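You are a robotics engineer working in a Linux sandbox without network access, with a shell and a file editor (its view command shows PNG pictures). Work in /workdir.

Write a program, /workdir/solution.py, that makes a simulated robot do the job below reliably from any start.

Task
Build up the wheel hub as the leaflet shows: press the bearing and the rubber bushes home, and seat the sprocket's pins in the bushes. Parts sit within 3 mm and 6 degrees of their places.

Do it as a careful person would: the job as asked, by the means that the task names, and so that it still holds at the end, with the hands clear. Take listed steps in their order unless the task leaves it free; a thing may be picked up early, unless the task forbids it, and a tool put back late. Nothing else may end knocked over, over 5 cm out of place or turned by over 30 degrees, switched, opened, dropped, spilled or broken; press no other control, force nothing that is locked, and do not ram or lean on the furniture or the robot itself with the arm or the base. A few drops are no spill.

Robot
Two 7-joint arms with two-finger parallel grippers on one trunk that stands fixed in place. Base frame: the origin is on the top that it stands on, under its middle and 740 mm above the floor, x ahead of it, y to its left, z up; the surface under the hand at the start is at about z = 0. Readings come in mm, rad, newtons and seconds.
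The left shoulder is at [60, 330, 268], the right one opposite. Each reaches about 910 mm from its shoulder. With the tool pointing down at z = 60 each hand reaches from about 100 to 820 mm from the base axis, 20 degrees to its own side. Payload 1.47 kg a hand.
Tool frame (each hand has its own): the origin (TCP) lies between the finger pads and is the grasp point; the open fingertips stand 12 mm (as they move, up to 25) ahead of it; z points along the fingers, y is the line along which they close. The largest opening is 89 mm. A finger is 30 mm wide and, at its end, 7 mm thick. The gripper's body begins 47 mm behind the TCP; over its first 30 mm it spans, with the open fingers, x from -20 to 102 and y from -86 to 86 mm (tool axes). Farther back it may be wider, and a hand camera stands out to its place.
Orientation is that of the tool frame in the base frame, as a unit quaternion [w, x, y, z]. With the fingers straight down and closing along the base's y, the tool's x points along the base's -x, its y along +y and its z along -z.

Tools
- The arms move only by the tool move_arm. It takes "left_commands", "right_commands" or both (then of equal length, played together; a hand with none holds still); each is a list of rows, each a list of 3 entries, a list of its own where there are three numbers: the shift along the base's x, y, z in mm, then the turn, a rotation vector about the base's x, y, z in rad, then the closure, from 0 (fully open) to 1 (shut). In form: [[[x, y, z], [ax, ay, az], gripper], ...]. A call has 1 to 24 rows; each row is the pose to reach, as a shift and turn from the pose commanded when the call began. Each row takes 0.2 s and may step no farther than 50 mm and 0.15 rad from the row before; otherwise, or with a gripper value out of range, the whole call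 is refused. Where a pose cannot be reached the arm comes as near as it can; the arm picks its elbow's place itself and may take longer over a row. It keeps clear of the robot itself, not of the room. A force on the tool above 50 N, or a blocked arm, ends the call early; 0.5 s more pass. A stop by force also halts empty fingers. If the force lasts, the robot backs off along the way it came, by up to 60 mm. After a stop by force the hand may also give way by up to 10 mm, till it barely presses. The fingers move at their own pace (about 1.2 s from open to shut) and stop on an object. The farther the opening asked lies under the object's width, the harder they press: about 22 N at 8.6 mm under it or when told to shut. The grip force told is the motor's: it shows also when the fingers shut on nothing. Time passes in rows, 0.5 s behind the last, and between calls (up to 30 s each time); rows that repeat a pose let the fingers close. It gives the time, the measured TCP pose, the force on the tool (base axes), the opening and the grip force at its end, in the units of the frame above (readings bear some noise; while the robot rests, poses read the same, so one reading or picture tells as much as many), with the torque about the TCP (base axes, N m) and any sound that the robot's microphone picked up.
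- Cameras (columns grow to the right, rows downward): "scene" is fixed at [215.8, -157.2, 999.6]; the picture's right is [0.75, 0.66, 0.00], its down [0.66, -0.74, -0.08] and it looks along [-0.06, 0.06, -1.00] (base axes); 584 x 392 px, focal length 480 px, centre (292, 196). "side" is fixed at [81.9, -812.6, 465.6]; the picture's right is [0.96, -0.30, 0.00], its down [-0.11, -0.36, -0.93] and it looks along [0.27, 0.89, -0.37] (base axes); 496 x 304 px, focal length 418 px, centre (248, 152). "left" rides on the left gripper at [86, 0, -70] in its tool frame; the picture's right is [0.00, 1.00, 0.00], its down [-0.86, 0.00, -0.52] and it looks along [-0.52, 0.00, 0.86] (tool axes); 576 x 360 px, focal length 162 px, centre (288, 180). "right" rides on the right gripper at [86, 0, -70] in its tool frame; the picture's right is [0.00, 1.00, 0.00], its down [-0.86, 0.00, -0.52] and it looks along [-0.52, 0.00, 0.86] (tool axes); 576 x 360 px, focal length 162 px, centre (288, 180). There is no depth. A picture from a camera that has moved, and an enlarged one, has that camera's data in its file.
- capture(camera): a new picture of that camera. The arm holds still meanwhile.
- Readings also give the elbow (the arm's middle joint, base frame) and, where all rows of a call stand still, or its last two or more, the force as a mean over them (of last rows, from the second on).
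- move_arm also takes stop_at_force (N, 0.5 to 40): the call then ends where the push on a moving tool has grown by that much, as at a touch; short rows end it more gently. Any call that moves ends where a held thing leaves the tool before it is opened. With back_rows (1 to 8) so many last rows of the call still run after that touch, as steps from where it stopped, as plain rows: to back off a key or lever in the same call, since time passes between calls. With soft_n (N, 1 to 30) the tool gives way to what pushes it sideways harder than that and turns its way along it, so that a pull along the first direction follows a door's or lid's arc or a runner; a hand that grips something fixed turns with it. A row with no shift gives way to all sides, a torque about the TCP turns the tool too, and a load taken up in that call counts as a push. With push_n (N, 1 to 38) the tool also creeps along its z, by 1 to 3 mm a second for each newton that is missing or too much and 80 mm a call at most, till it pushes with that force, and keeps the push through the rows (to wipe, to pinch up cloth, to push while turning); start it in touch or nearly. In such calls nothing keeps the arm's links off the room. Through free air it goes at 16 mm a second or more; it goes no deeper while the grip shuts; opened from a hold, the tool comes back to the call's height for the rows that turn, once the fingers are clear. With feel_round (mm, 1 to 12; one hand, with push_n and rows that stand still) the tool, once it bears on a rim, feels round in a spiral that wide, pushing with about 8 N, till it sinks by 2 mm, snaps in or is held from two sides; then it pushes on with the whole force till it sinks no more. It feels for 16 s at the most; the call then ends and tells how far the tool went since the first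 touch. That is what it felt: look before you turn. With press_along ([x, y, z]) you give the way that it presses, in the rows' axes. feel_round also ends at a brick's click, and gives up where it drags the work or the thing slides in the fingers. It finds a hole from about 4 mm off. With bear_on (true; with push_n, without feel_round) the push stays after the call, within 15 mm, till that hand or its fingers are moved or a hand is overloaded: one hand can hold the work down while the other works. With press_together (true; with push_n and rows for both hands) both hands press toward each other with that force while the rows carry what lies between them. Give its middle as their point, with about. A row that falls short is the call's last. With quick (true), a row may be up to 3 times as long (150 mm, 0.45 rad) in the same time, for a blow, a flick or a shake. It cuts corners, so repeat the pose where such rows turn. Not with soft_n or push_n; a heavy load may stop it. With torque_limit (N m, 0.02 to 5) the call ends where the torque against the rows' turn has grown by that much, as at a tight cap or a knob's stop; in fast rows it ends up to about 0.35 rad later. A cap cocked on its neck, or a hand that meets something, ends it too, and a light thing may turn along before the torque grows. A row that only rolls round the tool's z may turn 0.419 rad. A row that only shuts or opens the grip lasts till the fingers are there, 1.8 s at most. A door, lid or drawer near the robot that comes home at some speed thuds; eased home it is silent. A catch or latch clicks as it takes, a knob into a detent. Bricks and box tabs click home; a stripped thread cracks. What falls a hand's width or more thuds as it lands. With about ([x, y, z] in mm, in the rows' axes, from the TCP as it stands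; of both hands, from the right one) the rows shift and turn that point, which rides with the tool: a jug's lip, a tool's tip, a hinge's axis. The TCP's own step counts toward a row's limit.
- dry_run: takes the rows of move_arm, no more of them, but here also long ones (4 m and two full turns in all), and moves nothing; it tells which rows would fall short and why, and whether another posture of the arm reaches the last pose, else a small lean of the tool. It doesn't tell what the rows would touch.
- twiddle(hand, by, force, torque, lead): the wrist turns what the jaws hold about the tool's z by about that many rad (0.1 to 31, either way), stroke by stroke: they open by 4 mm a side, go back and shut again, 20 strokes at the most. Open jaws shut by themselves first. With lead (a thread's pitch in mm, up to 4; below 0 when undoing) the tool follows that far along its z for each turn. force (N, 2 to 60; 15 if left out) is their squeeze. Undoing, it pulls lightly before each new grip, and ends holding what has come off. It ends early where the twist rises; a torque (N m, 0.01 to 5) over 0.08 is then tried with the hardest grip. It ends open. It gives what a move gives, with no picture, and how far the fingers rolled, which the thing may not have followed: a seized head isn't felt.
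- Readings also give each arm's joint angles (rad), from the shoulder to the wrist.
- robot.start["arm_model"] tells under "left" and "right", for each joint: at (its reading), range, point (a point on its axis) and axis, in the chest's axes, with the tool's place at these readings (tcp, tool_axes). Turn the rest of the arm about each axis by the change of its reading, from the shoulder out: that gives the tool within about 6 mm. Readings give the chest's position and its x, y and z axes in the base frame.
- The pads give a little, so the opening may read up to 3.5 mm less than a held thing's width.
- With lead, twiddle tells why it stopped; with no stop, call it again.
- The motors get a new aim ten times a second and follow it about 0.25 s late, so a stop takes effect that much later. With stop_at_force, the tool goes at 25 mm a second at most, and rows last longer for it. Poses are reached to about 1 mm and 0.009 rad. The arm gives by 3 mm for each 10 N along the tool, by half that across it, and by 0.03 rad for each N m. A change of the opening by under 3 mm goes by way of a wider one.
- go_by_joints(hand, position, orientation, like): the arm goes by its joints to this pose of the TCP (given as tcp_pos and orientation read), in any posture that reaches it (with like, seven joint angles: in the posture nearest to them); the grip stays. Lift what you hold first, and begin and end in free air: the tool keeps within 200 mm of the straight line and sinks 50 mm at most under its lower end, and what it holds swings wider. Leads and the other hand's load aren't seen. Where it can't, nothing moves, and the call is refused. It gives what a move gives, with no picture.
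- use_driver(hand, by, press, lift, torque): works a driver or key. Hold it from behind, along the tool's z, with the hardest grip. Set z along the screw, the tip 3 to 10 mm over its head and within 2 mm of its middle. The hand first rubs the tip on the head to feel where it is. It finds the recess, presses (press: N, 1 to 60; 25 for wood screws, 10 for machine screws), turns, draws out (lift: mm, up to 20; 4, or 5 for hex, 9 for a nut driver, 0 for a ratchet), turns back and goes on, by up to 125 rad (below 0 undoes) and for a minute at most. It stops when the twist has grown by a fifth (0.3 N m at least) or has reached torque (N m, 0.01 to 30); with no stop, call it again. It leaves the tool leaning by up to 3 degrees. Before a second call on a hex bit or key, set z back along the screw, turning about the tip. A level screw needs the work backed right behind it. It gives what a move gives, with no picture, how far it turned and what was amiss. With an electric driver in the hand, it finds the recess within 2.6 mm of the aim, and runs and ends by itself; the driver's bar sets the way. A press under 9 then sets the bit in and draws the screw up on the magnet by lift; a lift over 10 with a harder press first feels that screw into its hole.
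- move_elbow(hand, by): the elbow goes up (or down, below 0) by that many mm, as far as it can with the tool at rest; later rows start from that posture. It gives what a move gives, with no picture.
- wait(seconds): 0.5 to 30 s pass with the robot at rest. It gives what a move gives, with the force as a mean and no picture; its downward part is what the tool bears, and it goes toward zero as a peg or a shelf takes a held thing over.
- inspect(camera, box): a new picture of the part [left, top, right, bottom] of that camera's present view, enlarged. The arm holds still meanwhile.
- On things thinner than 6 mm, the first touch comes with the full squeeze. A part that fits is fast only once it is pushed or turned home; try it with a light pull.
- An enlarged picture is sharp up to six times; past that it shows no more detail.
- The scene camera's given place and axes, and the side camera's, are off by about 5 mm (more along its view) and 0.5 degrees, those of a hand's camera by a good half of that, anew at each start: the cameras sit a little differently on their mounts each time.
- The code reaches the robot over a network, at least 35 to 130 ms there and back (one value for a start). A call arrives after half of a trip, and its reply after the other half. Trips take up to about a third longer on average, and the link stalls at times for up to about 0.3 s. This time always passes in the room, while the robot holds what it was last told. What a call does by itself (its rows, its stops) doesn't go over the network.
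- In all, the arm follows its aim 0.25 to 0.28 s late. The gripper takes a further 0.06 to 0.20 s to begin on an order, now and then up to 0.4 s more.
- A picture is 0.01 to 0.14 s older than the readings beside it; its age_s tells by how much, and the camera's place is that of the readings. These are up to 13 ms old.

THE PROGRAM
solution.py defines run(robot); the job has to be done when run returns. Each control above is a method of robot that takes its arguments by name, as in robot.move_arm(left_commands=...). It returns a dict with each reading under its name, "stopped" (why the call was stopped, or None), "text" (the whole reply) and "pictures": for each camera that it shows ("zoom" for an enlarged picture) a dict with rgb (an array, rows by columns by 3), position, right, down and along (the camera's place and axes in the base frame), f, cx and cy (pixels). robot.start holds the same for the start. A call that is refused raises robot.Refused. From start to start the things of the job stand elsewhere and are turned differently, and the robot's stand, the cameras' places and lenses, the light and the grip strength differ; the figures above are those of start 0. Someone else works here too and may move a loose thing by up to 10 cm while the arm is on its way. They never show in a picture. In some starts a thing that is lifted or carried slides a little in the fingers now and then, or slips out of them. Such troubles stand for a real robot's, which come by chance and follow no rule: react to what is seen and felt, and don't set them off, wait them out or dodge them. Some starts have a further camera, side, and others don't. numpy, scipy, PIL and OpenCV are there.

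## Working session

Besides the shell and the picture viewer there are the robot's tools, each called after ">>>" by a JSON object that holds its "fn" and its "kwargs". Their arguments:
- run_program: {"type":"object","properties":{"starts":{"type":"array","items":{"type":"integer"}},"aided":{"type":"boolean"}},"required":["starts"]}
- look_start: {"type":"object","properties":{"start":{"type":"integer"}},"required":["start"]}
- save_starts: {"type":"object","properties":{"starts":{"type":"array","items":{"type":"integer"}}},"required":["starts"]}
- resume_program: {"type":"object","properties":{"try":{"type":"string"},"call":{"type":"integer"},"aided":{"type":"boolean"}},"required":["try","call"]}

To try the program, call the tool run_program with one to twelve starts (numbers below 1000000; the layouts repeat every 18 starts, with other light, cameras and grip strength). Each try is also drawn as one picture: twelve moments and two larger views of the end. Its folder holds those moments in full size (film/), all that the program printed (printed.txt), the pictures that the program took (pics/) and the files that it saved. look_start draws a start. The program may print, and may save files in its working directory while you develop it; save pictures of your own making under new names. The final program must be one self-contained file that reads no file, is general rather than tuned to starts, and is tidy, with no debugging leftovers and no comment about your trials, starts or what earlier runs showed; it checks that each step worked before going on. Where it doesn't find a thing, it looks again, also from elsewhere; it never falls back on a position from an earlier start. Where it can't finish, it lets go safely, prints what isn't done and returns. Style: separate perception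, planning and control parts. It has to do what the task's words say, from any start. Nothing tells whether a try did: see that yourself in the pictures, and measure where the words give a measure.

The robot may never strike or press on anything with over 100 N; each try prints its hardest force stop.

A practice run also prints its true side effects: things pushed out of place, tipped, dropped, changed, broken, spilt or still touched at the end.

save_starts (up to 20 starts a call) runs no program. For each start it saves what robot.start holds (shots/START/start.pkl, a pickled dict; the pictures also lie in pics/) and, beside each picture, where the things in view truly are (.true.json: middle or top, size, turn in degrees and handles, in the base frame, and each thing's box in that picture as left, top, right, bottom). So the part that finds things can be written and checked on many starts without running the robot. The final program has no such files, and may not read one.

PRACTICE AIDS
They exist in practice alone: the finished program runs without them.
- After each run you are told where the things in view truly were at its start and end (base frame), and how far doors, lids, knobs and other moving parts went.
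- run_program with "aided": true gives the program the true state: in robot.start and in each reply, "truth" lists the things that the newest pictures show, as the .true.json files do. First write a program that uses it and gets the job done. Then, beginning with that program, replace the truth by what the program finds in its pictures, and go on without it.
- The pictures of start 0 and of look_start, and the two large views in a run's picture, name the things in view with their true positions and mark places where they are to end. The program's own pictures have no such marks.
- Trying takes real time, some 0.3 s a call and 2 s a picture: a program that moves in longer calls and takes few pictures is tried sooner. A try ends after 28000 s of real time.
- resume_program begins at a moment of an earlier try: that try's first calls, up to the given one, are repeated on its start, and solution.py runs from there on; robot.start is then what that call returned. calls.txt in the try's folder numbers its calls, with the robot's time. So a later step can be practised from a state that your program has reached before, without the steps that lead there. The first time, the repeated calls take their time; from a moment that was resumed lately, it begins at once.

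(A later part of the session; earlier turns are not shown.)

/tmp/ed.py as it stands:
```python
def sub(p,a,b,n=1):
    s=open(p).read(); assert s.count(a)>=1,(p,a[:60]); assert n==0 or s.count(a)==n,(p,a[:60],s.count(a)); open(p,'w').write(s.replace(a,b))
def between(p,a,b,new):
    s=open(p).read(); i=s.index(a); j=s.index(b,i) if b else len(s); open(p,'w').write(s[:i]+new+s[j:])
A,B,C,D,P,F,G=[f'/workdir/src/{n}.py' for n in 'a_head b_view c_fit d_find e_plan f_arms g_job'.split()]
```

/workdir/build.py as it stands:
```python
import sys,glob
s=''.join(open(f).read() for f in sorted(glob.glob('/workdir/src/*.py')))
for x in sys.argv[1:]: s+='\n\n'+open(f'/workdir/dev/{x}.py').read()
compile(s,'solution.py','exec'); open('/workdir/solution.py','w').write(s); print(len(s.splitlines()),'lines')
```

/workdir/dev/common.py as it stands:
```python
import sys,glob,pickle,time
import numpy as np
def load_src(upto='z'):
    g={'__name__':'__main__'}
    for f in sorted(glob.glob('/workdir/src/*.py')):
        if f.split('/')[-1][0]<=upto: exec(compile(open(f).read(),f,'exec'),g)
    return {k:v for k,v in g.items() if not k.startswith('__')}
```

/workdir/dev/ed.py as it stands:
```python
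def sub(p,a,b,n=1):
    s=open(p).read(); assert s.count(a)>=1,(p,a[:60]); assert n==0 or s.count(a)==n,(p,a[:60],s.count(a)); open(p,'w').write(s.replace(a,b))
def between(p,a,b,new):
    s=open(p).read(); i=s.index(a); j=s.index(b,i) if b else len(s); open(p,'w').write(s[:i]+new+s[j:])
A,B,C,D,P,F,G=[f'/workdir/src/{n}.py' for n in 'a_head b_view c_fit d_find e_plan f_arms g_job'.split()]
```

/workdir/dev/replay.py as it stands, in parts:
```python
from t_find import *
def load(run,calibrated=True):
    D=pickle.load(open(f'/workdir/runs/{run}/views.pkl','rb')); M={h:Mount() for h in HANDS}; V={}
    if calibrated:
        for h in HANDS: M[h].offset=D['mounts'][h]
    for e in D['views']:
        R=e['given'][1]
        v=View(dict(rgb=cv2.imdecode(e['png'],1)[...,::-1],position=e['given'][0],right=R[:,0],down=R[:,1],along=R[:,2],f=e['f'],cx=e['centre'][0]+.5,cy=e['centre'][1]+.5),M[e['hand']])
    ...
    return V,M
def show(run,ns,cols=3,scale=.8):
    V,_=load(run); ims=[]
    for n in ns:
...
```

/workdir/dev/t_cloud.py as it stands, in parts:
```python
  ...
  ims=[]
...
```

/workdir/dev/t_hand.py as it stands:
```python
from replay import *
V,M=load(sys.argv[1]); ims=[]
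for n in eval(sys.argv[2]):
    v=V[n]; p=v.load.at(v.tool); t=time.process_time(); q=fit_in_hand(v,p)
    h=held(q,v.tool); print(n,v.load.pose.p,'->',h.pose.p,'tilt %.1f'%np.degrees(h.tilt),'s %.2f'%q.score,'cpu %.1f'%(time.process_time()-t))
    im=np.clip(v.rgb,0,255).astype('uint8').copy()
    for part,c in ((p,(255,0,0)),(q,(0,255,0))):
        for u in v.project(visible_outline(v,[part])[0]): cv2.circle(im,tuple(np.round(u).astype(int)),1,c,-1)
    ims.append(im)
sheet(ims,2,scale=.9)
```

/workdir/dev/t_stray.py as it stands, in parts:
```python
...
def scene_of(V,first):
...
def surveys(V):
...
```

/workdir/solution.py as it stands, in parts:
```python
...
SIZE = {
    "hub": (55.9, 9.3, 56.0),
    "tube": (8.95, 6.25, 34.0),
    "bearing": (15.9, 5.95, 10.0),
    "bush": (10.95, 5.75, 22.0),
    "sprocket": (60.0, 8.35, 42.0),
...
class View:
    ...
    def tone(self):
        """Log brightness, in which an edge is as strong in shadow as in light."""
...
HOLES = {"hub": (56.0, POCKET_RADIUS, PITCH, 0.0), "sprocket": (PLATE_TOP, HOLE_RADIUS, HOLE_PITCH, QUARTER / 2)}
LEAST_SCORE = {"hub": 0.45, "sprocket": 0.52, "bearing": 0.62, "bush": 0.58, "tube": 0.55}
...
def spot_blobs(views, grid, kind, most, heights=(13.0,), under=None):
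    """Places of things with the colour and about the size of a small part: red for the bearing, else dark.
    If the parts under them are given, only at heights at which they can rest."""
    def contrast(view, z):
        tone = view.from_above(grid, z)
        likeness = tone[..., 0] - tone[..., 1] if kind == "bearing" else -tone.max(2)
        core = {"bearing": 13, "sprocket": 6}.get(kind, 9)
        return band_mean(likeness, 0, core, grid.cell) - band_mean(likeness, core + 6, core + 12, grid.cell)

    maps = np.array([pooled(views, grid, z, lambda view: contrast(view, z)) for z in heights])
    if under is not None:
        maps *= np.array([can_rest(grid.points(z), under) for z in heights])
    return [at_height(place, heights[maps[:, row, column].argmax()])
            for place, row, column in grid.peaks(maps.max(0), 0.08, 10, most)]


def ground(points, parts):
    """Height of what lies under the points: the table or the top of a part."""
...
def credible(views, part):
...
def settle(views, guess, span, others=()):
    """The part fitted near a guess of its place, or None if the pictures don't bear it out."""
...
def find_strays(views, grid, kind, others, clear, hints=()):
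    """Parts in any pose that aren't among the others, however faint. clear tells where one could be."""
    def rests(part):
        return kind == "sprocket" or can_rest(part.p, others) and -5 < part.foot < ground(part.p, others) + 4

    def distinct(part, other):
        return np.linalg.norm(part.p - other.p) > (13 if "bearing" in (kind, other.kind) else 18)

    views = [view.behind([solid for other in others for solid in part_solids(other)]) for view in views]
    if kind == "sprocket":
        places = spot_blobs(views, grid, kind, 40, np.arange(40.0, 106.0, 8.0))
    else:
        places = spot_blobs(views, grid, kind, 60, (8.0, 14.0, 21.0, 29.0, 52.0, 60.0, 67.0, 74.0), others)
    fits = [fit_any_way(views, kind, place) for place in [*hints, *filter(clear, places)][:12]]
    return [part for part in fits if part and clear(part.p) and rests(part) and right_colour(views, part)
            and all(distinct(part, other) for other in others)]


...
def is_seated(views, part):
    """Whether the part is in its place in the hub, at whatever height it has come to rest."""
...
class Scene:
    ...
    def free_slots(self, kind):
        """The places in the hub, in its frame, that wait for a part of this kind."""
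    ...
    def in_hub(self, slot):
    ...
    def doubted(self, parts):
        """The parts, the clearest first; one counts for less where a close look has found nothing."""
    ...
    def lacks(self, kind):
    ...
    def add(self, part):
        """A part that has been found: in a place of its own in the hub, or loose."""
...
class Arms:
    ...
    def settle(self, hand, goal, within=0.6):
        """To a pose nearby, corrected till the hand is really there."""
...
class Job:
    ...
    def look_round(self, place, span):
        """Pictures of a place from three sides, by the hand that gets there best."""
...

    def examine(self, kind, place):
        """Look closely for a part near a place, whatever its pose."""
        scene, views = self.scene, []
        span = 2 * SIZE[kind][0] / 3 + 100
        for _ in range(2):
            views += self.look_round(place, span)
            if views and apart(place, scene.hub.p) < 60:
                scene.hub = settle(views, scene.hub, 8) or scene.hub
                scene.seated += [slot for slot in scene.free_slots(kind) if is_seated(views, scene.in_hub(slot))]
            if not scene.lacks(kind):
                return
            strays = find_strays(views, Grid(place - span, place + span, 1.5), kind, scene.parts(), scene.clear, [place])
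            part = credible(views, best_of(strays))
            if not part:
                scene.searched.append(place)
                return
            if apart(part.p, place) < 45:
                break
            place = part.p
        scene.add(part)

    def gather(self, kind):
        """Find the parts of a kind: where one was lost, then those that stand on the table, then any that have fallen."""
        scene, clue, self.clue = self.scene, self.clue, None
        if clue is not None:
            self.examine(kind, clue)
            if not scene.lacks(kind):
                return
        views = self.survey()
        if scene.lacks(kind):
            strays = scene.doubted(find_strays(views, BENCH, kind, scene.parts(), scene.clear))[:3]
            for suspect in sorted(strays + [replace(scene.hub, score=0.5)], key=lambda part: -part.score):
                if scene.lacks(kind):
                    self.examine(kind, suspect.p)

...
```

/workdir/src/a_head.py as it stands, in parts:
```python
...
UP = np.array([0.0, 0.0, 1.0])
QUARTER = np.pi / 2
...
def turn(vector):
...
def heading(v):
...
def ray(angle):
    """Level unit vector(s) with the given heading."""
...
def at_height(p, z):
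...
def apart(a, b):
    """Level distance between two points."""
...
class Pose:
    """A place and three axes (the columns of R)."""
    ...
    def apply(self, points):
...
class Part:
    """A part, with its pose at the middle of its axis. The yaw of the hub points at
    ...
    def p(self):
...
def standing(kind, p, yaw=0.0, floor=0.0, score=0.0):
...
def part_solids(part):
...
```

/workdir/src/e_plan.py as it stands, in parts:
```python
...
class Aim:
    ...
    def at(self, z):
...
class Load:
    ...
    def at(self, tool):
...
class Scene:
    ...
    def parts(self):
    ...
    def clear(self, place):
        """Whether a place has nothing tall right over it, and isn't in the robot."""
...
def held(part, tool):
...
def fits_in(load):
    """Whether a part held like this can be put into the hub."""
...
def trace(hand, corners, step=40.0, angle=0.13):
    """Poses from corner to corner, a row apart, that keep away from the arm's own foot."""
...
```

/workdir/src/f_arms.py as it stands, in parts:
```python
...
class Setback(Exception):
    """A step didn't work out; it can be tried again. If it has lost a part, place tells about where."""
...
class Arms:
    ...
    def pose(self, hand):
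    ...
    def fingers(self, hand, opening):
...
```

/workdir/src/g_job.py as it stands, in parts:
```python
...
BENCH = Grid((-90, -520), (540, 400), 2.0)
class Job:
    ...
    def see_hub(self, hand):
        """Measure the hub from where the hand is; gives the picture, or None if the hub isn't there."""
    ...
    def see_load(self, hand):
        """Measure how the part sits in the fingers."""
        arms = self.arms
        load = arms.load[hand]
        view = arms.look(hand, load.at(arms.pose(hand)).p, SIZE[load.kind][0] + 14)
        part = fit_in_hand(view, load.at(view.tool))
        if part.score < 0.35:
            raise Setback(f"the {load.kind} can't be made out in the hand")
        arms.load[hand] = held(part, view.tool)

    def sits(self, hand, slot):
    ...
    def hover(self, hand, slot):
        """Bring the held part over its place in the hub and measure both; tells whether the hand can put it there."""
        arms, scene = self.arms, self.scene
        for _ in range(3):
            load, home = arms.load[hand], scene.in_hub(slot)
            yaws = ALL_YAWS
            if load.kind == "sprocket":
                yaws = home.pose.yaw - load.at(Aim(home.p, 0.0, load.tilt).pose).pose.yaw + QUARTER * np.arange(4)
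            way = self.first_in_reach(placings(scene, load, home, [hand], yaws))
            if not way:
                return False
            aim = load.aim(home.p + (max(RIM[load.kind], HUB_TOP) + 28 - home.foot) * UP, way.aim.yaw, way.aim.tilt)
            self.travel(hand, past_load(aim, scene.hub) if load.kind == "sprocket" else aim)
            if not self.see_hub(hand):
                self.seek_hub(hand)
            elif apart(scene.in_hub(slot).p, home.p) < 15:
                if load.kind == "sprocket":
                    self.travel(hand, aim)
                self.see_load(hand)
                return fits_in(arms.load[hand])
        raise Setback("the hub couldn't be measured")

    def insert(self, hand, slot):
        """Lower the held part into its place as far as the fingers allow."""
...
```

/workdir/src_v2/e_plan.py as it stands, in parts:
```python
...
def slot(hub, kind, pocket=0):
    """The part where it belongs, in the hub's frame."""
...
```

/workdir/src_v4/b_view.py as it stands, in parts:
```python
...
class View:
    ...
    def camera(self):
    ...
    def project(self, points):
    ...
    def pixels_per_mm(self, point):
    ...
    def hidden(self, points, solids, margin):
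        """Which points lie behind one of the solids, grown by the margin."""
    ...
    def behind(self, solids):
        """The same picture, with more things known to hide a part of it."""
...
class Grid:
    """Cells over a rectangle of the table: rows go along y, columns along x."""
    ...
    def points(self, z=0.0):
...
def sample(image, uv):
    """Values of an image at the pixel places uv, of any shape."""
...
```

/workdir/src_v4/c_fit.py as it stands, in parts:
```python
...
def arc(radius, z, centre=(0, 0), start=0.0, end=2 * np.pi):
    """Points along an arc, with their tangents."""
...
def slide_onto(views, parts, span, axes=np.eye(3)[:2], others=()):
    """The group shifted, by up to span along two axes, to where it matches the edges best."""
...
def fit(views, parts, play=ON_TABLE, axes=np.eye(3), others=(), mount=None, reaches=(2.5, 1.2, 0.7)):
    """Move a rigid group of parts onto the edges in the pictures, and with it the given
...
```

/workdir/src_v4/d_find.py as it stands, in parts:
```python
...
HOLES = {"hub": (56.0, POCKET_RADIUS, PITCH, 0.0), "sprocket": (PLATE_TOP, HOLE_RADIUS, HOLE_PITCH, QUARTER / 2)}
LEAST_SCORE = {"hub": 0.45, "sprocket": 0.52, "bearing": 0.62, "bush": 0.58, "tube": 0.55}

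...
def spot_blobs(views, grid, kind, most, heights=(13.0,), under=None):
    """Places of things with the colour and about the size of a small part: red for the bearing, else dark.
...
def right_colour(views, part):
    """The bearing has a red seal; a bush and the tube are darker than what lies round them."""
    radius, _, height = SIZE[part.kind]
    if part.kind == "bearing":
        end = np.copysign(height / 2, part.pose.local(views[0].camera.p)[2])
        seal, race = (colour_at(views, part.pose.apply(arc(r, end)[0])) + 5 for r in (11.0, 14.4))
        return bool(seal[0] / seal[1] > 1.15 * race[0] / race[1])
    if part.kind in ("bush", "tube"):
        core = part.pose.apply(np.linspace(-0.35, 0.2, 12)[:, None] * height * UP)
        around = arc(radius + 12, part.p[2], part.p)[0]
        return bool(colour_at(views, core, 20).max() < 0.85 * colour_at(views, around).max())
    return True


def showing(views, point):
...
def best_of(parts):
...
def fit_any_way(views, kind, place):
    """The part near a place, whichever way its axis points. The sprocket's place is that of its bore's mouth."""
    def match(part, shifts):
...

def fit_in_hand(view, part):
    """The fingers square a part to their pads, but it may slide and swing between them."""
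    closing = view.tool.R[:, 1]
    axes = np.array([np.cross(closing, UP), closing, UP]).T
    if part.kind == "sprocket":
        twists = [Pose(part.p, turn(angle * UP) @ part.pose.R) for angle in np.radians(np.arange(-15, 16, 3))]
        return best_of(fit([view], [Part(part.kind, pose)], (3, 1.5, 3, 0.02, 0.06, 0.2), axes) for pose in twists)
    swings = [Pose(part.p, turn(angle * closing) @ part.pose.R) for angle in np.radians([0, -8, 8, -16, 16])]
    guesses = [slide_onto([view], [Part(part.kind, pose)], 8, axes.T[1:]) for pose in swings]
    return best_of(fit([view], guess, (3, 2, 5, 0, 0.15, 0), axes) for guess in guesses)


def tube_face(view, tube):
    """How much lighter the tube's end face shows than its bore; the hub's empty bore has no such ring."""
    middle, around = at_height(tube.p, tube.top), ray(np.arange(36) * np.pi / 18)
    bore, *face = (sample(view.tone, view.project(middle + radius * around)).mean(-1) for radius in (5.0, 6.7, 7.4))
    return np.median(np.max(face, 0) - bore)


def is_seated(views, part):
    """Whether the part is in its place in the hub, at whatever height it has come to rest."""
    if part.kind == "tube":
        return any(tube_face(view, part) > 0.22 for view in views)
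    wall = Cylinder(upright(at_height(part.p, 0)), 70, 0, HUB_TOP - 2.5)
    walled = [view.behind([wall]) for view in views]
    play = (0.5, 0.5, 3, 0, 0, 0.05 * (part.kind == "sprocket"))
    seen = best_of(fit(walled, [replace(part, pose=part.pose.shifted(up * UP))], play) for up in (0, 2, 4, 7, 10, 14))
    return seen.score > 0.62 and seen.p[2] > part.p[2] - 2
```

View /workdir/tmp/a.png

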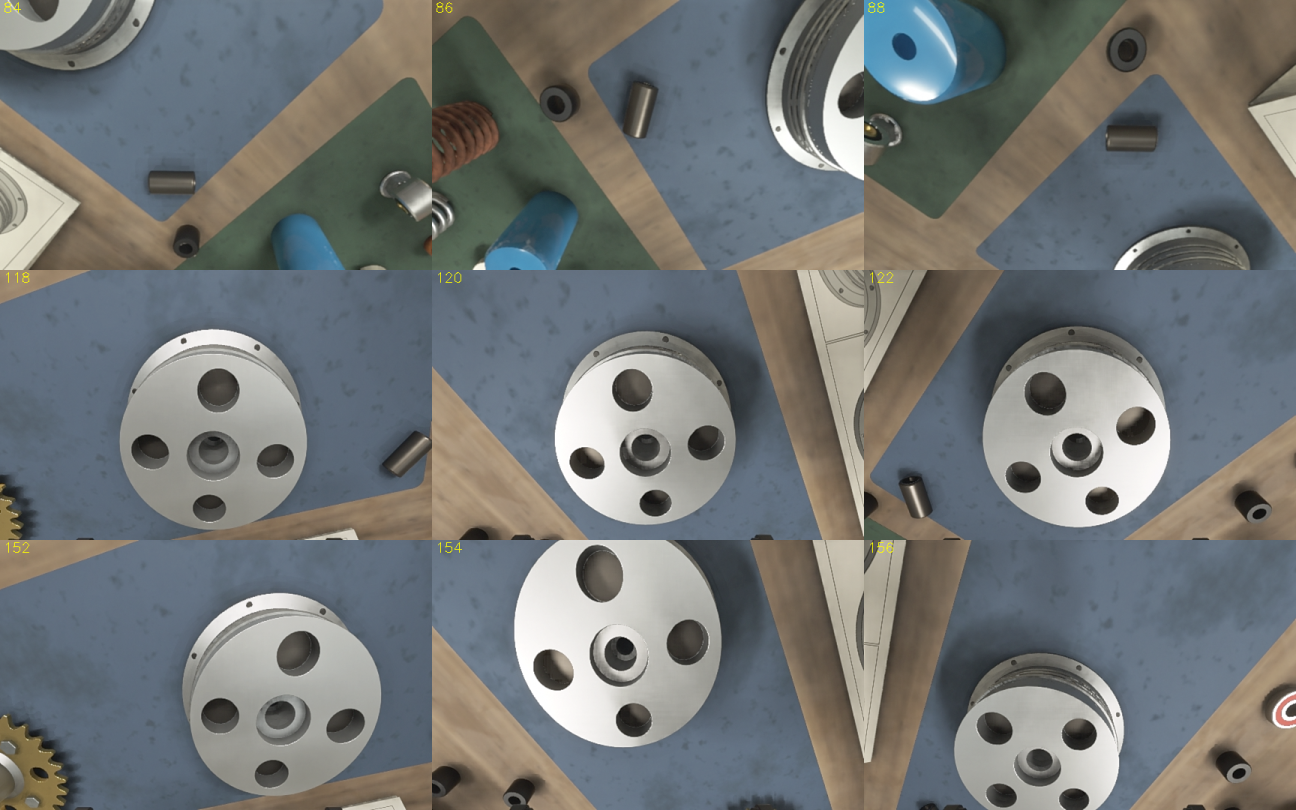

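```bash
cd /workdir; cat dev/t_stray.py; cat > dev/mk_bore.py <<'EOF'
# dataset of views on the hub's bore: empty / with tube
from replay import *
import re,glob,os
out=[]
for d in sorted(glob.glob('/workdir/runs/01[2-9]_start*')+glob.glob('/workdir/runs/0[2-9]*_start*')):
    if not os.path.exists(d+'/views.pkl'): continue
    run=os.path.basename(d); L=open(d+'/trace.txt').read().split('\n'); n=0; ins=let=bear=None
    for l in L:
        m=re.match(r' *#(\d+)',l)
        if m: n=int(m.group(1))
        if re.match(r' *insert \w+ <tube',l) and ins is None: ins=n
        if re.match(r' *do_step 1',l) and let is None: let=n
        if re.match(r' *insert \w+ <bearing',l) and bear is None: bear=n
    if run=='017_start113': ins,let,bear=bear,None,None
    try: V,M=load(run)
    except Exception as e: print(run,e); continue
    for k,v in V.items():
        hub=[p for p in v.parts if p.kind=='hub']
        if not hub: continue
        lab=0 if ins and k<=ins else 1 if let and bear and let<=k<=bear else None
        c=at_height(hub[0].p,46)
        if lab is None or v.pixels_per_mm(c)<1.2 or not showing([v],c): continue
        if v.load and v.hidden(c[None],part_solids(v.load.at(v.tool)),8)[0]: continue
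        if k<45:
            later=[p for w in V.values() for p in w.parts if p.kind=='hub']; hub=[later[min(7,len(later)-1)]]; c=at_height(hub[0].p,46)
        v.rgb=v.rgb.astype('uint8'); v.truth=None; v.parts=None
        d3=v.camera.p-c
        out.append(dict(run=run,n=k,lab=lab,view=v,c=c,obl=np.degrees(np.arctan2(np.hypot(*d3[:2]),d3[2])),ppm=v.pixels_per_mm(c)))
pickle.dump(out,open('/tmp/bore.pkl','wb')); print(len(out),sum(o['lab'] for o in out))
EOF
python3 dev/mk_bore.py; cat > dev/t_bore.py <<'EOF'
from replay import *
S=pickle.load(open('/tmp/bore.pkl','rb'))
for o in S:
    o['view'].rgb=o['view'].rgb.astype('float32'); o['m']=tube_face(o['view'],standing('tube',o['c'],floor=12))
for lab in (0,1):
    Q=sorted([o for o in S if o['lab']==lab],key=lambda o:o['m']*(1 if lab else -1))
    print(lab,len(Q),[(o['run'][:3]+o['run'][9:],o['n'],round(float(o['m']),2),int(o['obl']),round(o['ppm'],1)) for o in Q[:9]])
EOF
python3 dev/t_bore.py
```

```text
from t_cloud import *
np.set_printoptions(precision=0,suppress=True)
def scene_of(V,first):
    W,st=survey_views(V,first); sc=Scene(); sc.hub=find_flat(W,BENCH,'hub')
    asm=[p for p in W[-1].parts if p.kind!='hub' and apart(p.p,sc.hub.p)<45 and p.p[2]>25]
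    sc.seated=carried(asm,sc.hub.pose.inverse())
    sc.loose=[p for p in find_parts(W,BENCH,sc.assembly())]
    sc.map_obstacles([(r,raised_points(r,p)) for r,p in st]); return W,sc
def rep(p,T):
    c=[t for t in T if NAME.get(t['name'])==p.kind]; d=min([np.linalg.norm(t['centre']-p.p) for t in c] or [99])
    return f"{p.p}l{np.degrees(p.pose.lean):.0f}s{p.score:.2f}"+('TRUE' if d<6 else '')
def surveys(V):
    ns=sorted(V); return [i for i,n in enumerate(ns) if V[n].tool.p[2]>330 and (i==0 or V[ns[i-1]].tool.p[2]<330 or (i>=12 and all(V[ns[j]].tool.p[2]>330 for j in range(i-12,i)) and False))]
if __name__=='__main__':
  for run in sys.argv[2:]:
    V,M=load(run); S=surveys(V)
    for f in eval(sys.argv[1]):
        if f>=len(S): continue
        W,sc=scene_of(V,S[f]); T=[t for v in W for t in v.truth]
        for kind in ('tube','bearing','bush','sprocket'):
            t0=time.time(); r=sc.doubted(find_strays(W,BENCH,kind,sc.parts(),sc.clear))
            print(run,f,kind,[rep(p,T) for p in r[:3]],f'{time.time()-t0:.0f}s',flush=True)Traceback (most recent call last):
  File "/workdir/dev/mk_bore.py", line 25, in <module>
    later=[p for w in V.values() for p in w.parts if p.kind=='hub']; hub=[later[min(7,len(later)-1)]]; c=at_height(hub[0].p,46)
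                                          ^^^^^^^
TypeError: 'NoneType' object is not iterable
Traceback (most recent call last):
  File "/workdir/dev/t_bore.py", line 2, in <module>
    S=pickle.load(open('/tmp/bore.pkl','rb'))
                  ~~~~^^^^^^^^^^^^^^^^^^^^^^
FileNotFoundError: [Errno 2] No such file or directory: '/tmp/bore.pkl'
```

```bash
cd /workdir; sed -i 's/for p in w.parts if p.kind/for p in (w.parts or []) if p.kind/; s/later\[min(7,len(later)-1)\]/later[min(6,len(later)-1)]/' dev/mk_bore.py; python3 dev/mk_bore.py && python3 dev/t_bore.py
```

```text
172 26
0 146 [('01515', 46, 0.37, 22, np.float64(2.7)), ('0148', 45, 0.26, 22, np.float64(2.6)), ('0159', 45, 0.25, 21, np.float64(2.7)), ('017113', 156, 0.25, 31, np.float64(1.8)), ('01621', 46, 0.24, 21, np.float64(2.7)), ('01512', 63, 0.2, 29, np.float64(5.5)), ('017110', 98, 0.19, 47, np.float64(3.4)), ('01623', 60, 0.18, 29, np.float64(3.0)), ('01623', 61, 0.18, 29, np.float64(5.4))]
1 26 [('01621', 105, 0.18, 43, np.float64(1.7)), ('01621', 97, 0.26, 26, np.float64(1.9)), ('01515', 75, 0.38, 29, np.float64(5.9)), ('01621', 99, 0.41, 27, np.float64(1.9)), ('01619', 178, 0.6, 31, np.float64(3.1)), ('01619', 170, 0.68, 36, np.float64(4.7)), ('01619', 165, 0.71, 21, np.float64(2.1)), ('01623', 67, 0.73, 30, np.float64(5.6)), ('01512', 69, 0.76, 31, np.float64(5.7))]
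```

```bash
cd /workdir; cat >> dev/t_bore.py <<'EOF'
def crop(o):
    v=o['view']; c=o['c']; g=Grid(c-14,c+14,.2); d=v.camera.p-c; a=heading(d)
    P=g.points(46)-c; P=P@turn((a+QUARTER)*UP).T+c
    im=sample(v.rgb,v.project(P)); im=np.clip(255*(im/255)**.6,0,255).astype('uint8')[::-1].copy(); cv2.putText(im,'%d %.2f %d'%(o['lab'],o['m'],o['obl']),(2,11),0,.4,(255,255,0),1); return im
if len(sys.argv)>1:
  E=sorted([o for o in S if o['lab']==0],key=lambda o:-o['m']); T=sorted([o for o in S if o['lab']==1],key=lambda o:o['m'])
  ims=[crop(o) for o in E[:9]+E[9::16][:9]+T[:18]]
  cv2.imwrite('/workdir/tmp/a.png',np.vstack([np.hstack(ims[i:i+9]) for i in range(0,36,9)])[...,::-1])
EOF
python3 dev/t_bore.py 1 >/dev/null
```

```text
Traceback (most recent call last):
  File "/workdir/dev/t_bore.py", line 15, in <module>
    cv2.imwrite('/workdir/tmp/a.png',np.vstack([np.hstack(ims[i:i+9]) for i in range(0,36,9)])[...,::-1])
                                                ~~~~~~~~~^^^^^^^^^^^^
ValueError: all the input array dimensions except for the concatenation axis must match exactly, but along dimension 0, the array at index 0 has size 141 and the array at index 8 has size 140
```

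View /workdir/tmp/a.png

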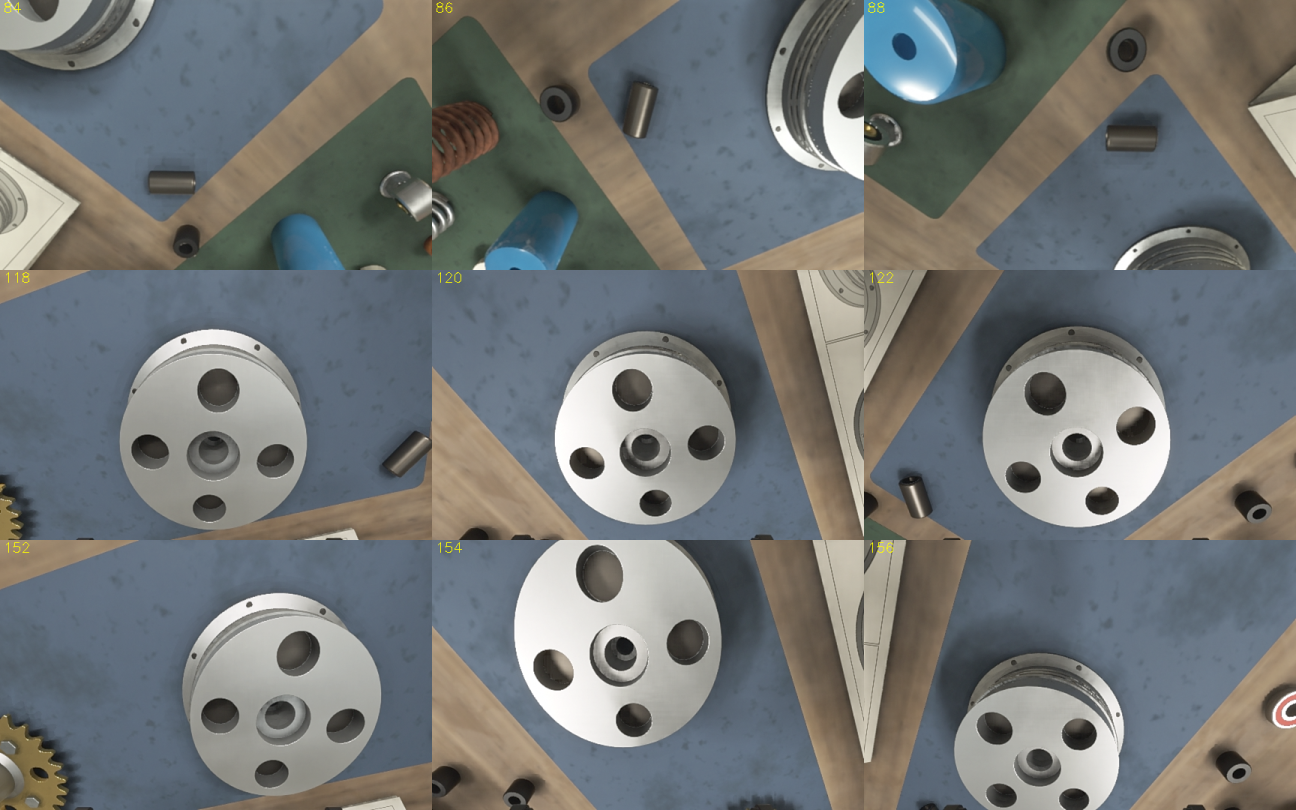

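```bash
cd /workdir; sed -i 's/P=g.points(46)-c;/P=g.points(46)[:140,:140]-c;/' dev/t_bore.py; python3 dev/t_bore.py 1 >/dev/null && echo ok
```

```text
ok
```

View /workdir/tmp/a.png

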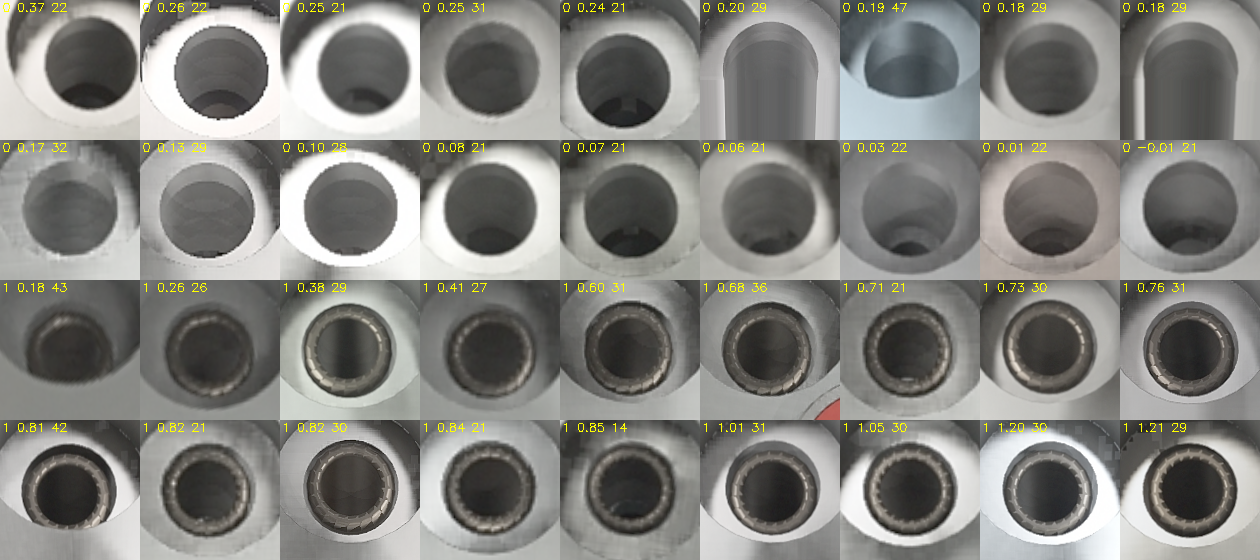

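```bash
cd /workdir; cat > dev/t_bore2.py <<'EOF'
from replay import *
S=pickle.load(open('/tmp/bore.pkl','rb'))
def ridge(view,c,pct,outer):
    around=ray(np.arange(48)*np.pi/24); best=-9
    for dx,dy in product((-.8,0,.8),repeat=2):
        def ring(*rs): return np.array([sample(view.tone,view.project(c+[dx,dy,0]+r*around)).mean(-1) for r in rs])
        m=ring(6.6,7.0,7.4).max(0)-np.maximum(ring(5.0,5.5).min(0),ring(*outer).min(0))
        best=max(best,np.percentile(m,pct))
    return best
for o in S: o['view'].rgb=o['view'].rgb.astype('float32')
for pct,outer in product((50,35),((8.3,8.8),(8.0,8.4,8.8))):
  for o in S: o['m']=ridge(o['view'],o['c'],pct,outer)
  for lab in (0,1):
    Q=sorted([o for o in S if o['lab']==lab],key=lambda o:o['m']*(1 if lab else -1))
    print(pct,outer,lab,[(round(float(o['m']),2),int(o['obl']),round(float(o['ppm']),1)) for o in Q[:8]])
EOF
python3 dev/t_bore2.py
```

```text
50 (8.3, 8.8) 0 [(0.04, 21, 2.7), (0.04, 22, 2.8), (0.03, 30, 2.9), (0.03, 10, 2.3), (0.03, 20, 2.8), (0.03, 21, 2.8), (0.03, 21, 2.6), (0.02, 22, 2.2)]
50 (8.3, 8.8) 1 [(0.04, 43, 1.7), (0.32, 26, 1.9), (0.4, 27, 1.9), (0.47, 31, 3.1), (0.52, 36, 4.7), (0.6, 21, 2.1), (0.63, 31, 5.7), (0.64, 21, 2.0)]
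50 (8.0, 8.4, 8.8) 0 [(0.05, 21, 2.7), (0.05, 22, 2.8), (0.04, 22, 2.6), (0.04, 20, 2.8), (0.04, 30, 2.9), (0.03, 21, 2.8), (0.03, 10, 2.3), (0.03, 20, 2.8)]
50 (8.0, 8.4, 8.8) 1 [(0.04, 43, 1.7), (0.33, 26, 1.9), (0.41, 27, 1.9), (0.49, 31, 3.1), (0.61, 21, 2.1), (0.62, 36, 4.7), (0.65, 21, 2.0), (0.66, 14, 2.1)]
35 (8.3, 8.8) 0 [(0.02, 10, 2.3), (0.02, 21, 2.8), (0.01, 21, 2.7), (0.01, 22, 2.8), (0.01, 21, 2.7), (0.01, 30, 2.9), (0.01, 21, 2.6), (0.0, 24, 2.1)]
35 (8.3, 8.8) 1 [(0.03, 43, 1.7), (0.26, 26, 1.9), (0.29, 27, 1.9), (0.39, 36, 4.7), (0.41, 31, 3.1), (0.49, 21, 2.1), (0.52, 31, 5.7), (0.54, 21, 2.1)]
35 (8.0, 8.4, 8.8) 0 [(0.03, 21, 2.7), (0.02, 21, 2.8), (0.02, 10, 2.3), (0.02, 22, 2.8), (0.02, 20, 2.8), (0.01, 30, 2.9), (0.01, 24, 2.1), (0.01, 21, 2.7)]
35 (8.0, 8.4, 8.8) 1 [(0.03, 43, 1.7), (0.25, 26, 1.9), (0.33, 27, 1.9), (0.42, 31, 3.1), (0.42, 36, 4.7), (0.5, 21, 2.1), (0.55, 29, 5.9), (0.56, 21, 2.1)]
```

```bash
cd /workdir; cat > /tmp/e2.py <<'EOF'
import sys; sys.path.insert(0,'/tmp')
from ed import *
between(D,'def tube_face(view, tube):','def is_seated','''def tube_face(view, tube):
    """How much lighter the tube's end face shows than its bore and its chamfer; the hub's empty bore has no such ring."""
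    def ridge(middle):
        bore, face, chamfer = (sample(view.tone, view.project(middle + np.multiply.outer(radii, around))).mean(-1)
                               for radii in ((5.0, 5.5), (6.6, 7.0, 7.4), (8.0, 8.4, 8.8)))
        return np.median(face.max(0) - np.maximum(bore.min(0), chamfer.min(0)))

    around = ray(np.arange(48) * np.pi / 24)
    return max(ridge(at_height(tube.p, tube.top) + [dx, dy, 0]) for dx, dy in product((-0.8, 0.0, 0.8), repeat=2))


''')
sub(D,'tube_face(view, part) > 0.22','tube_face(view, part) > 0.17')
between(D,'def fit_in_hand(view, part):','def tube_face','''def fit_in_hand(view, part):
    """The fingers square a part to their pads, but it may slide and swing between them."""
    closing, geared = view.tool.R[:, 1], part.kind == "sprocket"
    axes = np.array([np.cross(closing, UP), closing, UP]).T
    play = (3, 1.5, 3, 0.02, 0.06, 0.2) if geared else (3, 2, 5, 0, 0.15, 0)
    fits = []
    for pitch in np.radians([0, -5, 5, -10, 10] if geared else [0, -8, 8, -16, 16]):
        for twist in np.radians(np.arange(-15, 16, 3) if geared else [0]):
            guess = Part(part.kind, Pose(part.p, turn(pitch * closing) @ turn(twist * UP) @ part.pose.R))
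            fits.append(fit([view], slide_onto([view], [guess], 10, axes.T[1:]), play, axes))
        if geared and best_of(fits).score > 0.7:
            break
    return best_of(fits)


''')
sub(G,'''        """Measure how the part sits in the fingers."""''','''        """Measure how the part sits in the fingers; tells whether the picture shows that."""''')
sub(G,'''        if part.score < 0.35:
            raise Setback(f"the {load.kind} can't be made out in the hand")
        arms.load[hand] = held(part, view.tool)
''','''        if part.score > 0.35:
            arms.load[hand] = held(part, view.tool)
        return part.score > 0.35
''')
sub(G,'''                self.see_load(hand)
                return fits_in(arms.load[hand])''','''                return self.see_load(hand) and fits_in(arms.load[hand])''')
sub(G,'''        if not self.see_hub(hand):
            return False
        if slot.kind == "bearing":
            self.see_load(hand)
''','''        if not self.see_hub(hand) or slot.kind == "bearing" and not self.see_load(hand):
            return False
''')
EOF
python3 /tmp/e2.py; python3 build.py; python3 dev/t_hand.py 017_start109 "[254,259]"; cat > dev/t_miss.py <<'EOF'
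from t_stray import *
run,f,kind,where=sys.argv[1],int(sys.argv[2]),sys.argv[3],np.array(eval(sys.argv[4]),float)
V,M=load(run); S=surveys(V); W,sc=scene_of(V,S[f]); others=sc.parts()
print([(p.kind,p.p) for p in others]); print('clear',sc.clear(where),sc.tree.query(at_height(where,60)))
views=[view.behind([solid for other in others for solid in part_solids(other)]) for view in W]
pl=spot_blobs(views,BENCH,kind,60,(8.0,14.0,21.0,29.0,52.0,60.0,67.0,74.0),others)
print(len(pl),[(i,p,sc.clear(p)) for i,p in enumerate(pl) if apart(p,where)<25], sum(map(sc.clear,pl)))
print([p for p in pl if sc.clear(p)][:14])
p=fit_any_way(views,kind,where); print(p.p,p.score,np.degrees(p.pose.lean),right_colour(views,p))
EOF
python3 dev/t_miss.py 017_start113 1 tube "[365,175,8]"
```

```text
1982 lines
254 [ 0.63  0.   29.5 ] -> [ 0.54 -0.09 36.67] tilt 0.3 s 0.85 cpu 0.6
259 [ 0.63  0.   29.5 ] -> [ 0.81 -0.06 36.49] tilt 0.5 s 0.80 cpu 0.6
[('sprocket', array([ 309., -203.,   21.])), ('bearing', array([148., -87.,   5.])), ('bush', array([151., -26.,  11.])), ('bush', array([ 125., -142.,   11.])), ('bush', array([395., 217.,  11.])), ('bush', array([100.,  20.,  11.])), ('hub', array([307.,  32.,  28.]))]
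clear True (86.45808232895291, 13639)
60 [(30, array([372., 168.,   8.]), True), (44, array([358., 182.,   8.]), True)] 39
[array([268.,  46.,  60.]), array([292.,  -2.,  60.]), array([316.,  68.,  60.]), array([340.,  20.,  60.]), array([ 126., -146.,   29.]), array([100.,  26.,  21.]), array([156., -22.,  14.]), array([100.,  12.,  21.]), array([390., 216.,  29.]), array([304.,  34.,  60.]), array([ 306., -202.,   52.]), array([ 316., -168.,   29.]), array([ 268., -194.,   29.]), array([ 362., -236.,   14.])]
[364. 174.   9.] 0.6552641868975941 88.11830383303051 True
```

```bash
cd /workdir; cat dev/t_cloud.py | head -12; cat > dev/mk_lying.py <<'EOF'
# which surveys/close looks in saved runs show a lying small part (aided truth)
from t_stray import *
import glob,os
for d in sorted(glob.glob('/workdir/runs/01[2-6]_start*')):
    if not os.path.exists(d+'/views.pkl'): continue
    run=os.path.basename(d); V,M=load(run); S=surveys(V); ns=sorted(V); seen=set()
    for f,i in enumerate(S):
        T={(NAME[t['name']],tuple(t['centre']),t['tilt']) for n in ns[i:i+12] for t in V[n].truth if t['name'] in NAME and t['tilt']>20 and t['tilt']<160}
        T={t for t in T if (t[0],tuple(np.round(np.array(t[1])/15))) not in seen}; seen|={(t[0],tuple(np.round(np.array(t[1])/15))) for t in T}
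        if T: print(run,f,T)
EOF
python3 dev/mk_lying.py | cut -c1-200
```

```text
from replay import *
def survey_views(V,first=0):
    ns=sorted(V)[first:first+12]; W=[V[n] for n in ns]; st=[]
    for g in (0,6):
        for h in (0,1): st.append((W[g+2+h],[W[g+h],W[g+4+h]]))
    return W,st
if __name__=='__main__':
  ims=[]
  for run in sys.argv[1:]:
    V,M=load(run); W,st=survey_views(V)
    sc=Scene(); sc.map_obstacles(np.concatenate([r.camera.apply(raised_points(r,p)) for r,p in st]))
    g=Grid((-200,-700),(750,600),2.0)
014_start0 3 {('bush', (265.0, 71.0, 10.0), 90)}
014_start8 5 {('bush', (180.0, -74.0, 61.0), 32)}
014_start8 7 {('bush', (304.0, -39.0, 10.0), 90)}
015_start14 1 {('bearing', (188.0, -21.0, 57.0), 21)}
016_start19 1 {('tube', (344.0, -112.0, 8.0), 90)}
016_start21 1 {('sprocket', (297.0, -159.0, 50.0), 52)}
016_start23 1 {('bush', (161.0, 31.0, 10.0), 90)}
016_start23 4 {('sprocket', (284.0, -31.0, 48.0), 51)}
```

```bash
cd /workdir; cat > /tmp/e3.py <<'EOF'
import sys; sys.path.insert(0,'/tmp')
from ed import *
sub(D,'''    """Places of things with the colour and about the size of a small part: red for the bearing, else dark.
''','''    """Places of things with the colour and about the size of a small part: red for the bearing, else dark or brown.
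''')
sub(D,'''        likeness = tone[..., 0] - tone[..., 1] if kind == "bearing" else -tone.max(2)
''','''        red, green, blue = cv2.split(tone)
        likeness = red - green if kind == "bearing" else 0.8 * (red - blue) * (kind == "tube") - tone.max(2)
''')
sub(D,'''    views = [view.behind([solid for other in others for solid in part_solids(other)]) for view in views]
    if kind == "sprocket":
        places = spot_blobs(views, grid, kind, 40, np.arange(40.0, 106.0, 8.0))
    else:
        places = spot_blobs(views, grid, kind, 60, (8.0, 14.0, 21.0, 29.0, 52.0, 60.0, 67.0, 74.0), others)
    fits = [fit_any_way(views, kind, place) for place in [*hints, *filter(clear, places)][:12]]
''','''    def vacant(place):
        return clear(place) and all(apart(place, other.p) > SIZE[other.kind][0] + 6 or place[2] > other.top + 8
                                    for other in others if other.kind not in HOLES)

    views = [view.behind([solid for other in others for solid in part_solids(other)]) for view in views]
    if kind == "sprocket":
        places = [*filter(vacant, spot_blobs(views, grid, kind, 40, np.arange(40.0, 106.0, 8.0)))][:12]
    else:
        blobs = [*filter(vacant, spot_blobs(views, grid, kind, 120, (8.0, 14.0, 21.0, 29.0, 52.0, 60.0, 67.0, 74.0), others))]
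        places = [p for p in blobs if ground(p, others) == 0][:12] + [p for p in blobs if ground(p, others) > 0][:5]
    fits = [fit_any_way(views, kind, place) for place in [*hints, *places]]
''')
between(G,'    def examine(self, kind, place):','    def gather','''    def examine(self, kind, place):
        """Look closely for a part near a place, whatever its pose; once more if it is far off, faint or still rolling."""
        scene = self.scene
        span = 2 * SIZE[kind][0] / 3 + 100
        for again in (False, True):
            views = self.look_round(place, span)
            if views and apart(place, scene.hub.p) < 60:
                scene.hub = settle(views, scene.hub, 8) or scene.hub
                scene.seated += [slot for slot in scene.free_slots(kind) if is_seated(views, scene.in_hub(slot))]
            if not scene.lacks(kind):
                return
            part = best_of(find_strays(views, Grid(place - span, place + span, 1.5), kind, scene.parts(), scene.clear, [place]))
            if credible(views, part) and (again or apart(part.p, place) < 45):
                scene.add(part)
                return
            if again or not part or part.score < LEAST_SCORE[kind] - 0.2:
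                break
            place = part.p
        scene.searched.append(place)

''')
EOF
python3 /tmp/e3.py; python3 build.py; cat > dev/t_miss.py <<'EOF'
from t_stray import *
import solution
C=[('014_start0',3,'bush',(265,71,10)),('014_start8',5,'bush',(180,-74,61)),('014_start8',7,'bush',(304,-39,10)),('015_start14',1,'bearing',(188,-21,57)),('016_start19',1,'tube',(344,-112,8)),('016_start23',1,'bush',(161,31,10)),('017_start113',1,'tube',(365,175,8)),('017_start113',2,'tube',(365,175,8))]
_f=solution.fit_any_way; PL=[]
def f(v,k,p): PL.append(p); return _f(v,k,p)
solution.fit_any_way=f
for run,f_,kind,where in C:
    where=np.array(where,float); V,M=load(run); S=surveys(V)
    if f_>=len(S): continue
    W,sc=scene_of(V,S[f_]); PL.clear(); t0=time.time()
    r=sc.doubted(find_strays(W,BENCH,kind,sc.parts(),sc.clear))
    print(run,kind,'rank',[i for i,p in enumerate(PL) if apart(p,where)<16],len(PL),[f"{p.p}s{p.score:.2f}"+'T'*(apart(p.p,where)<8) for p in r[:4]],f'{time.time()-t0:.0f}s',flush=True)
EOF
python3 dev/t_miss.py
```

```text
1987 lines
014_start0 bush rank [] 0 ['[ 310. -252.   53.]s0.51', '[341. 372.  14.]s0.31'] 22s
014_start8 bush rank [] 0 ['[180. -74.  61.]s0.76T', '[213. -51.  12.]s0.29', '[  -5. -293.   14.]s0.27', '[339. 372.   9.]s0.24'] 23s
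014_start8 bush rank [] 0 ['[303. -39.  10.]s0.63T', '[160. -30.  54.]s0.55', '[ 240. -240.   53.]s0.41', '[322. 342.  17.]s0.36'] 24s
015_start14 bearing rank [] 0 ['[187. -21.  57.]s0.90T'] 22s
016_start19 tube rank [] 0 ['[ 343. -112.    8.]s0.72T', '[242. -16.  57.]s0.48', '[190. -17.  56.]s0.46', '[58. -3. 18.]s0.29'] 24s
016_start23 bush rank [] 0 ['[162.  31.  10.]s0.70T', '[ 312. -196.   42.]s0.50'] 30s
017_start113 tube rank [] 0 ['[364. 174.   9.]s0.65T', '[111. 278.  17.]s0.18', '[334. 361.  16.]s0.14'] 27s
017_start113 tube rank [] 0 ['[299.  -9.  55.]s0.67', '[324.  71.  51.]s0.61', '[347.  21.  51.]s0.59', '[ -8. 301.  13.]s0.38'] 27s
```

```bash
cd /workdir; head -5 dev/t_fit.py; cat > /tmp/t.py <<'EOF'
import sys; sys.path.insert(0,'/workdir/dev')
from t_stray import *
for run,f,kind,where in [('014_start0',3,'bush',(265,71,10)),('017_start113',2,'tube',(365,175,8))]:
    where=np.array(where,float); V,M=load(run); S=surveys(V); W,sc=scene_of(V,S[f]); others=sc.parts()
    print([(p.kind,p.p) for p in others if apart(p.p,where)<100]); print('clear',sc.clear(where),sc.tree.query(at_height(where,60)),len(showing(W,where)))
    views=[view.behind([solid for other in others for solid in part_solids(other)]) for view in W]
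    pl=spot_blobs(views,BENCH,kind,120,(8.0,14.0,21.0,29.0,52.0,60.0,67.0,74.0),others)
    print(len(pl),[(i,p,sc.clear(p)) for i,p in enumerate(pl) if apart(p,where)<25], sum(map(sc.clear,pl)))
    print([p for p in pl if sc.clear(p) and ground(p,others)==0][:22])
    p=fit_any_way(views,kind,where); print(p.p,p.score,np.degrees(p.pose.lean),right_colour(views,p))
EOF
python3 /tmp/t.py | sed 's/array//g'
```

```text
import pickle,sys
sys.path.insert(0,'/workdir/dev')
from common import *
globals().update(load_src())
np.set_printoptions(precision=2,suppress=True,linewidth=200)
[]
clear True (154.47006182429007, 10232) 3
120 [(8, ([264.,  78.,  21.]), True)] 83
[([264.,  78.,  21.]), ([ -90., -288.,    8.]), ([ -90., -374.,   14.]), ([ 352., -292.,    8.]), ([314., 400.,   8.]), ([ 366., -276.,    8.]), ([ 376., -254.,    8.]), ([396., 186.,   8.]), ([338., 372.,  14.]), ([ 368., -212.,    8.]), ([346., -18.,  14.]), ([ 172., -396.,   14.]), ([254., 400.,   8.]), ([ 332., -306.,    8.]), ([210., 246.,   8.]), ([358., -44.,   8.]), ([ 156., -388.,    8.]), ([420., -56.,   8.]), ([312., 344.,   8.]), ([352., -60.,  14.]), ([ 426., -128.,    8.]), ([130., 346.,   8.])]
[266.  69.   8.] 0.8078927026134326 73.60964910681456 True
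[('bush', ([395., 217.,  11.]))]
clear True (88.74119674649424, 3641) 8
120 [(13, ([372., 168.,   8.]), True)] 77
[([-12., 308.,   8.]), ([324., 344.,  21.]), ([372., 168.,   8.]), ([  -6., -302.,   21.]), ([ 362., -236.,    8.]), ([296., 400.,   8.]), ([54., 20., 14.]), ([ 58., -16.,  21.]), ([ 130., -346.,    8.]), ([ 116., -286.,    8.]), ([116., 286.,   8.]), ([128., 350.,   8.]), ([ 432., -258.,    8.]), ([352.,  72.,  21.]), ([ 476., -308.,   21.]), ([ 346., -254.,    8.]), ([428., -94.,   8.]), ([310., -26.,  21.]), ([ 430., -160.,    8.]), ([426., -54.,   8.]), ([22., 50., 21.]), ([426.,  28.,   8.])]
[364. 174.  10.] 0.6199901966462154 88.25719959731083 False
```

```bash
cd /workdir; cat > /tmp/e4.py <<'EOF'
import sys; sys.path.insert(0,'/tmp')
from ed import *
between(D,'''    if kind == "sprocket":
        places = [*filter''','''    fits = [fit_any_way''','''    levels = SPROCKET_LEVELS if kind == "sprocket" else STRAY_LEVELS
    under = None if kind == "sprocket" else others
    places = [place for heights, most in levels
              for place in [*filter(vacant, spot_blobs(views, grid, kind, 100, heights, under))][:most]]
''')
sub(D,'''LEAST_SCORE = {''','''STRAY_LEVELS = [((8.0, 12.0), 11), ((20.0, 29.0), 5), ((52.0, 60.0, 67.0, 74.0), 5)]    # heights, and how many places to try
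SPROCKET_LEVELS = [(np.arange(40.0, 106.0, 8.0), 12)]
LEAST_SCORE = {''')
sub(D,'''        core = part.pose.apply(np.linspace(-0.35, 0.2, 12)[:, None] * height * UP)
''','''        core = part.pose.apply(np.concatenate([arc(0.6 * radius, z * height)[0] for z in (-0.3, -0.15, 0.0, 0.15)]))
''')
EOF
python3 /tmp/e4.py; python3 build.py; sed -i '/^import solution/d; /^_f=solution/d; /^def f(v,k,p)/d; /^solution.fit/d; s/PL.clear(); //; s/.rank.,\[i for i,p in enumerate(PL) if apart(p,where)<16\],len(PL),//' dev/t_miss.py; python3 dev/t_miss.py
```

```text
1988 lines
014_start0 bush ['[ 310. -252.   53.]s0.51', '[ 326. -251.   31.]s0.35', '[ -94. -376.   10.]s0.28'] 21s
014_start8 bush ['[180. -74.  61.]s0.76T', '[158. -22.  54.]s0.52', '[ 236. -254.   41.]s0.43', '[54. 10.  9.]s0.39'] 25s
014_start8 bush ['[303. -39.  10.]s0.63T', '[160. -30.  54.]s0.55', '[ 240. -240.   53.]s0.41', '[ -7. 302.  14.]s0.30'] 24s
015_start14 bearing ['[187. -21.  57.]s0.90T', '[247. 382.  14.]s0.56'] 27s
016_start19 tube ['[ 343. -112.    8.]s0.72T', '[ 344. -112.    8.]s0.72T', '[248. -72.  50.]s0.67', '[242. -16.  57.]s0.48'] 31s
016_start23 bush ['[162.  31.  10.]s0.70T', '[162.  31.  10.]s0.70T', '[384.  37.   9.]s0.38', '[312. 343.  10.]s0.24'] 27s
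017_start113 tube ['[365. 174.   8.]s0.68T', '[364. 174.   9.]s0.65T', '[348.  22.  49.]s0.64', '[ 352. -215.   30.]s0.40'] 30s
017_start113 tube ['[299.  -9.  55.]s0.67', '[324.  71.  51.]s0.61', '[364. 174.  10.]s0.58T', '[ -8. 301.  13.]s0.38'] 30s
```

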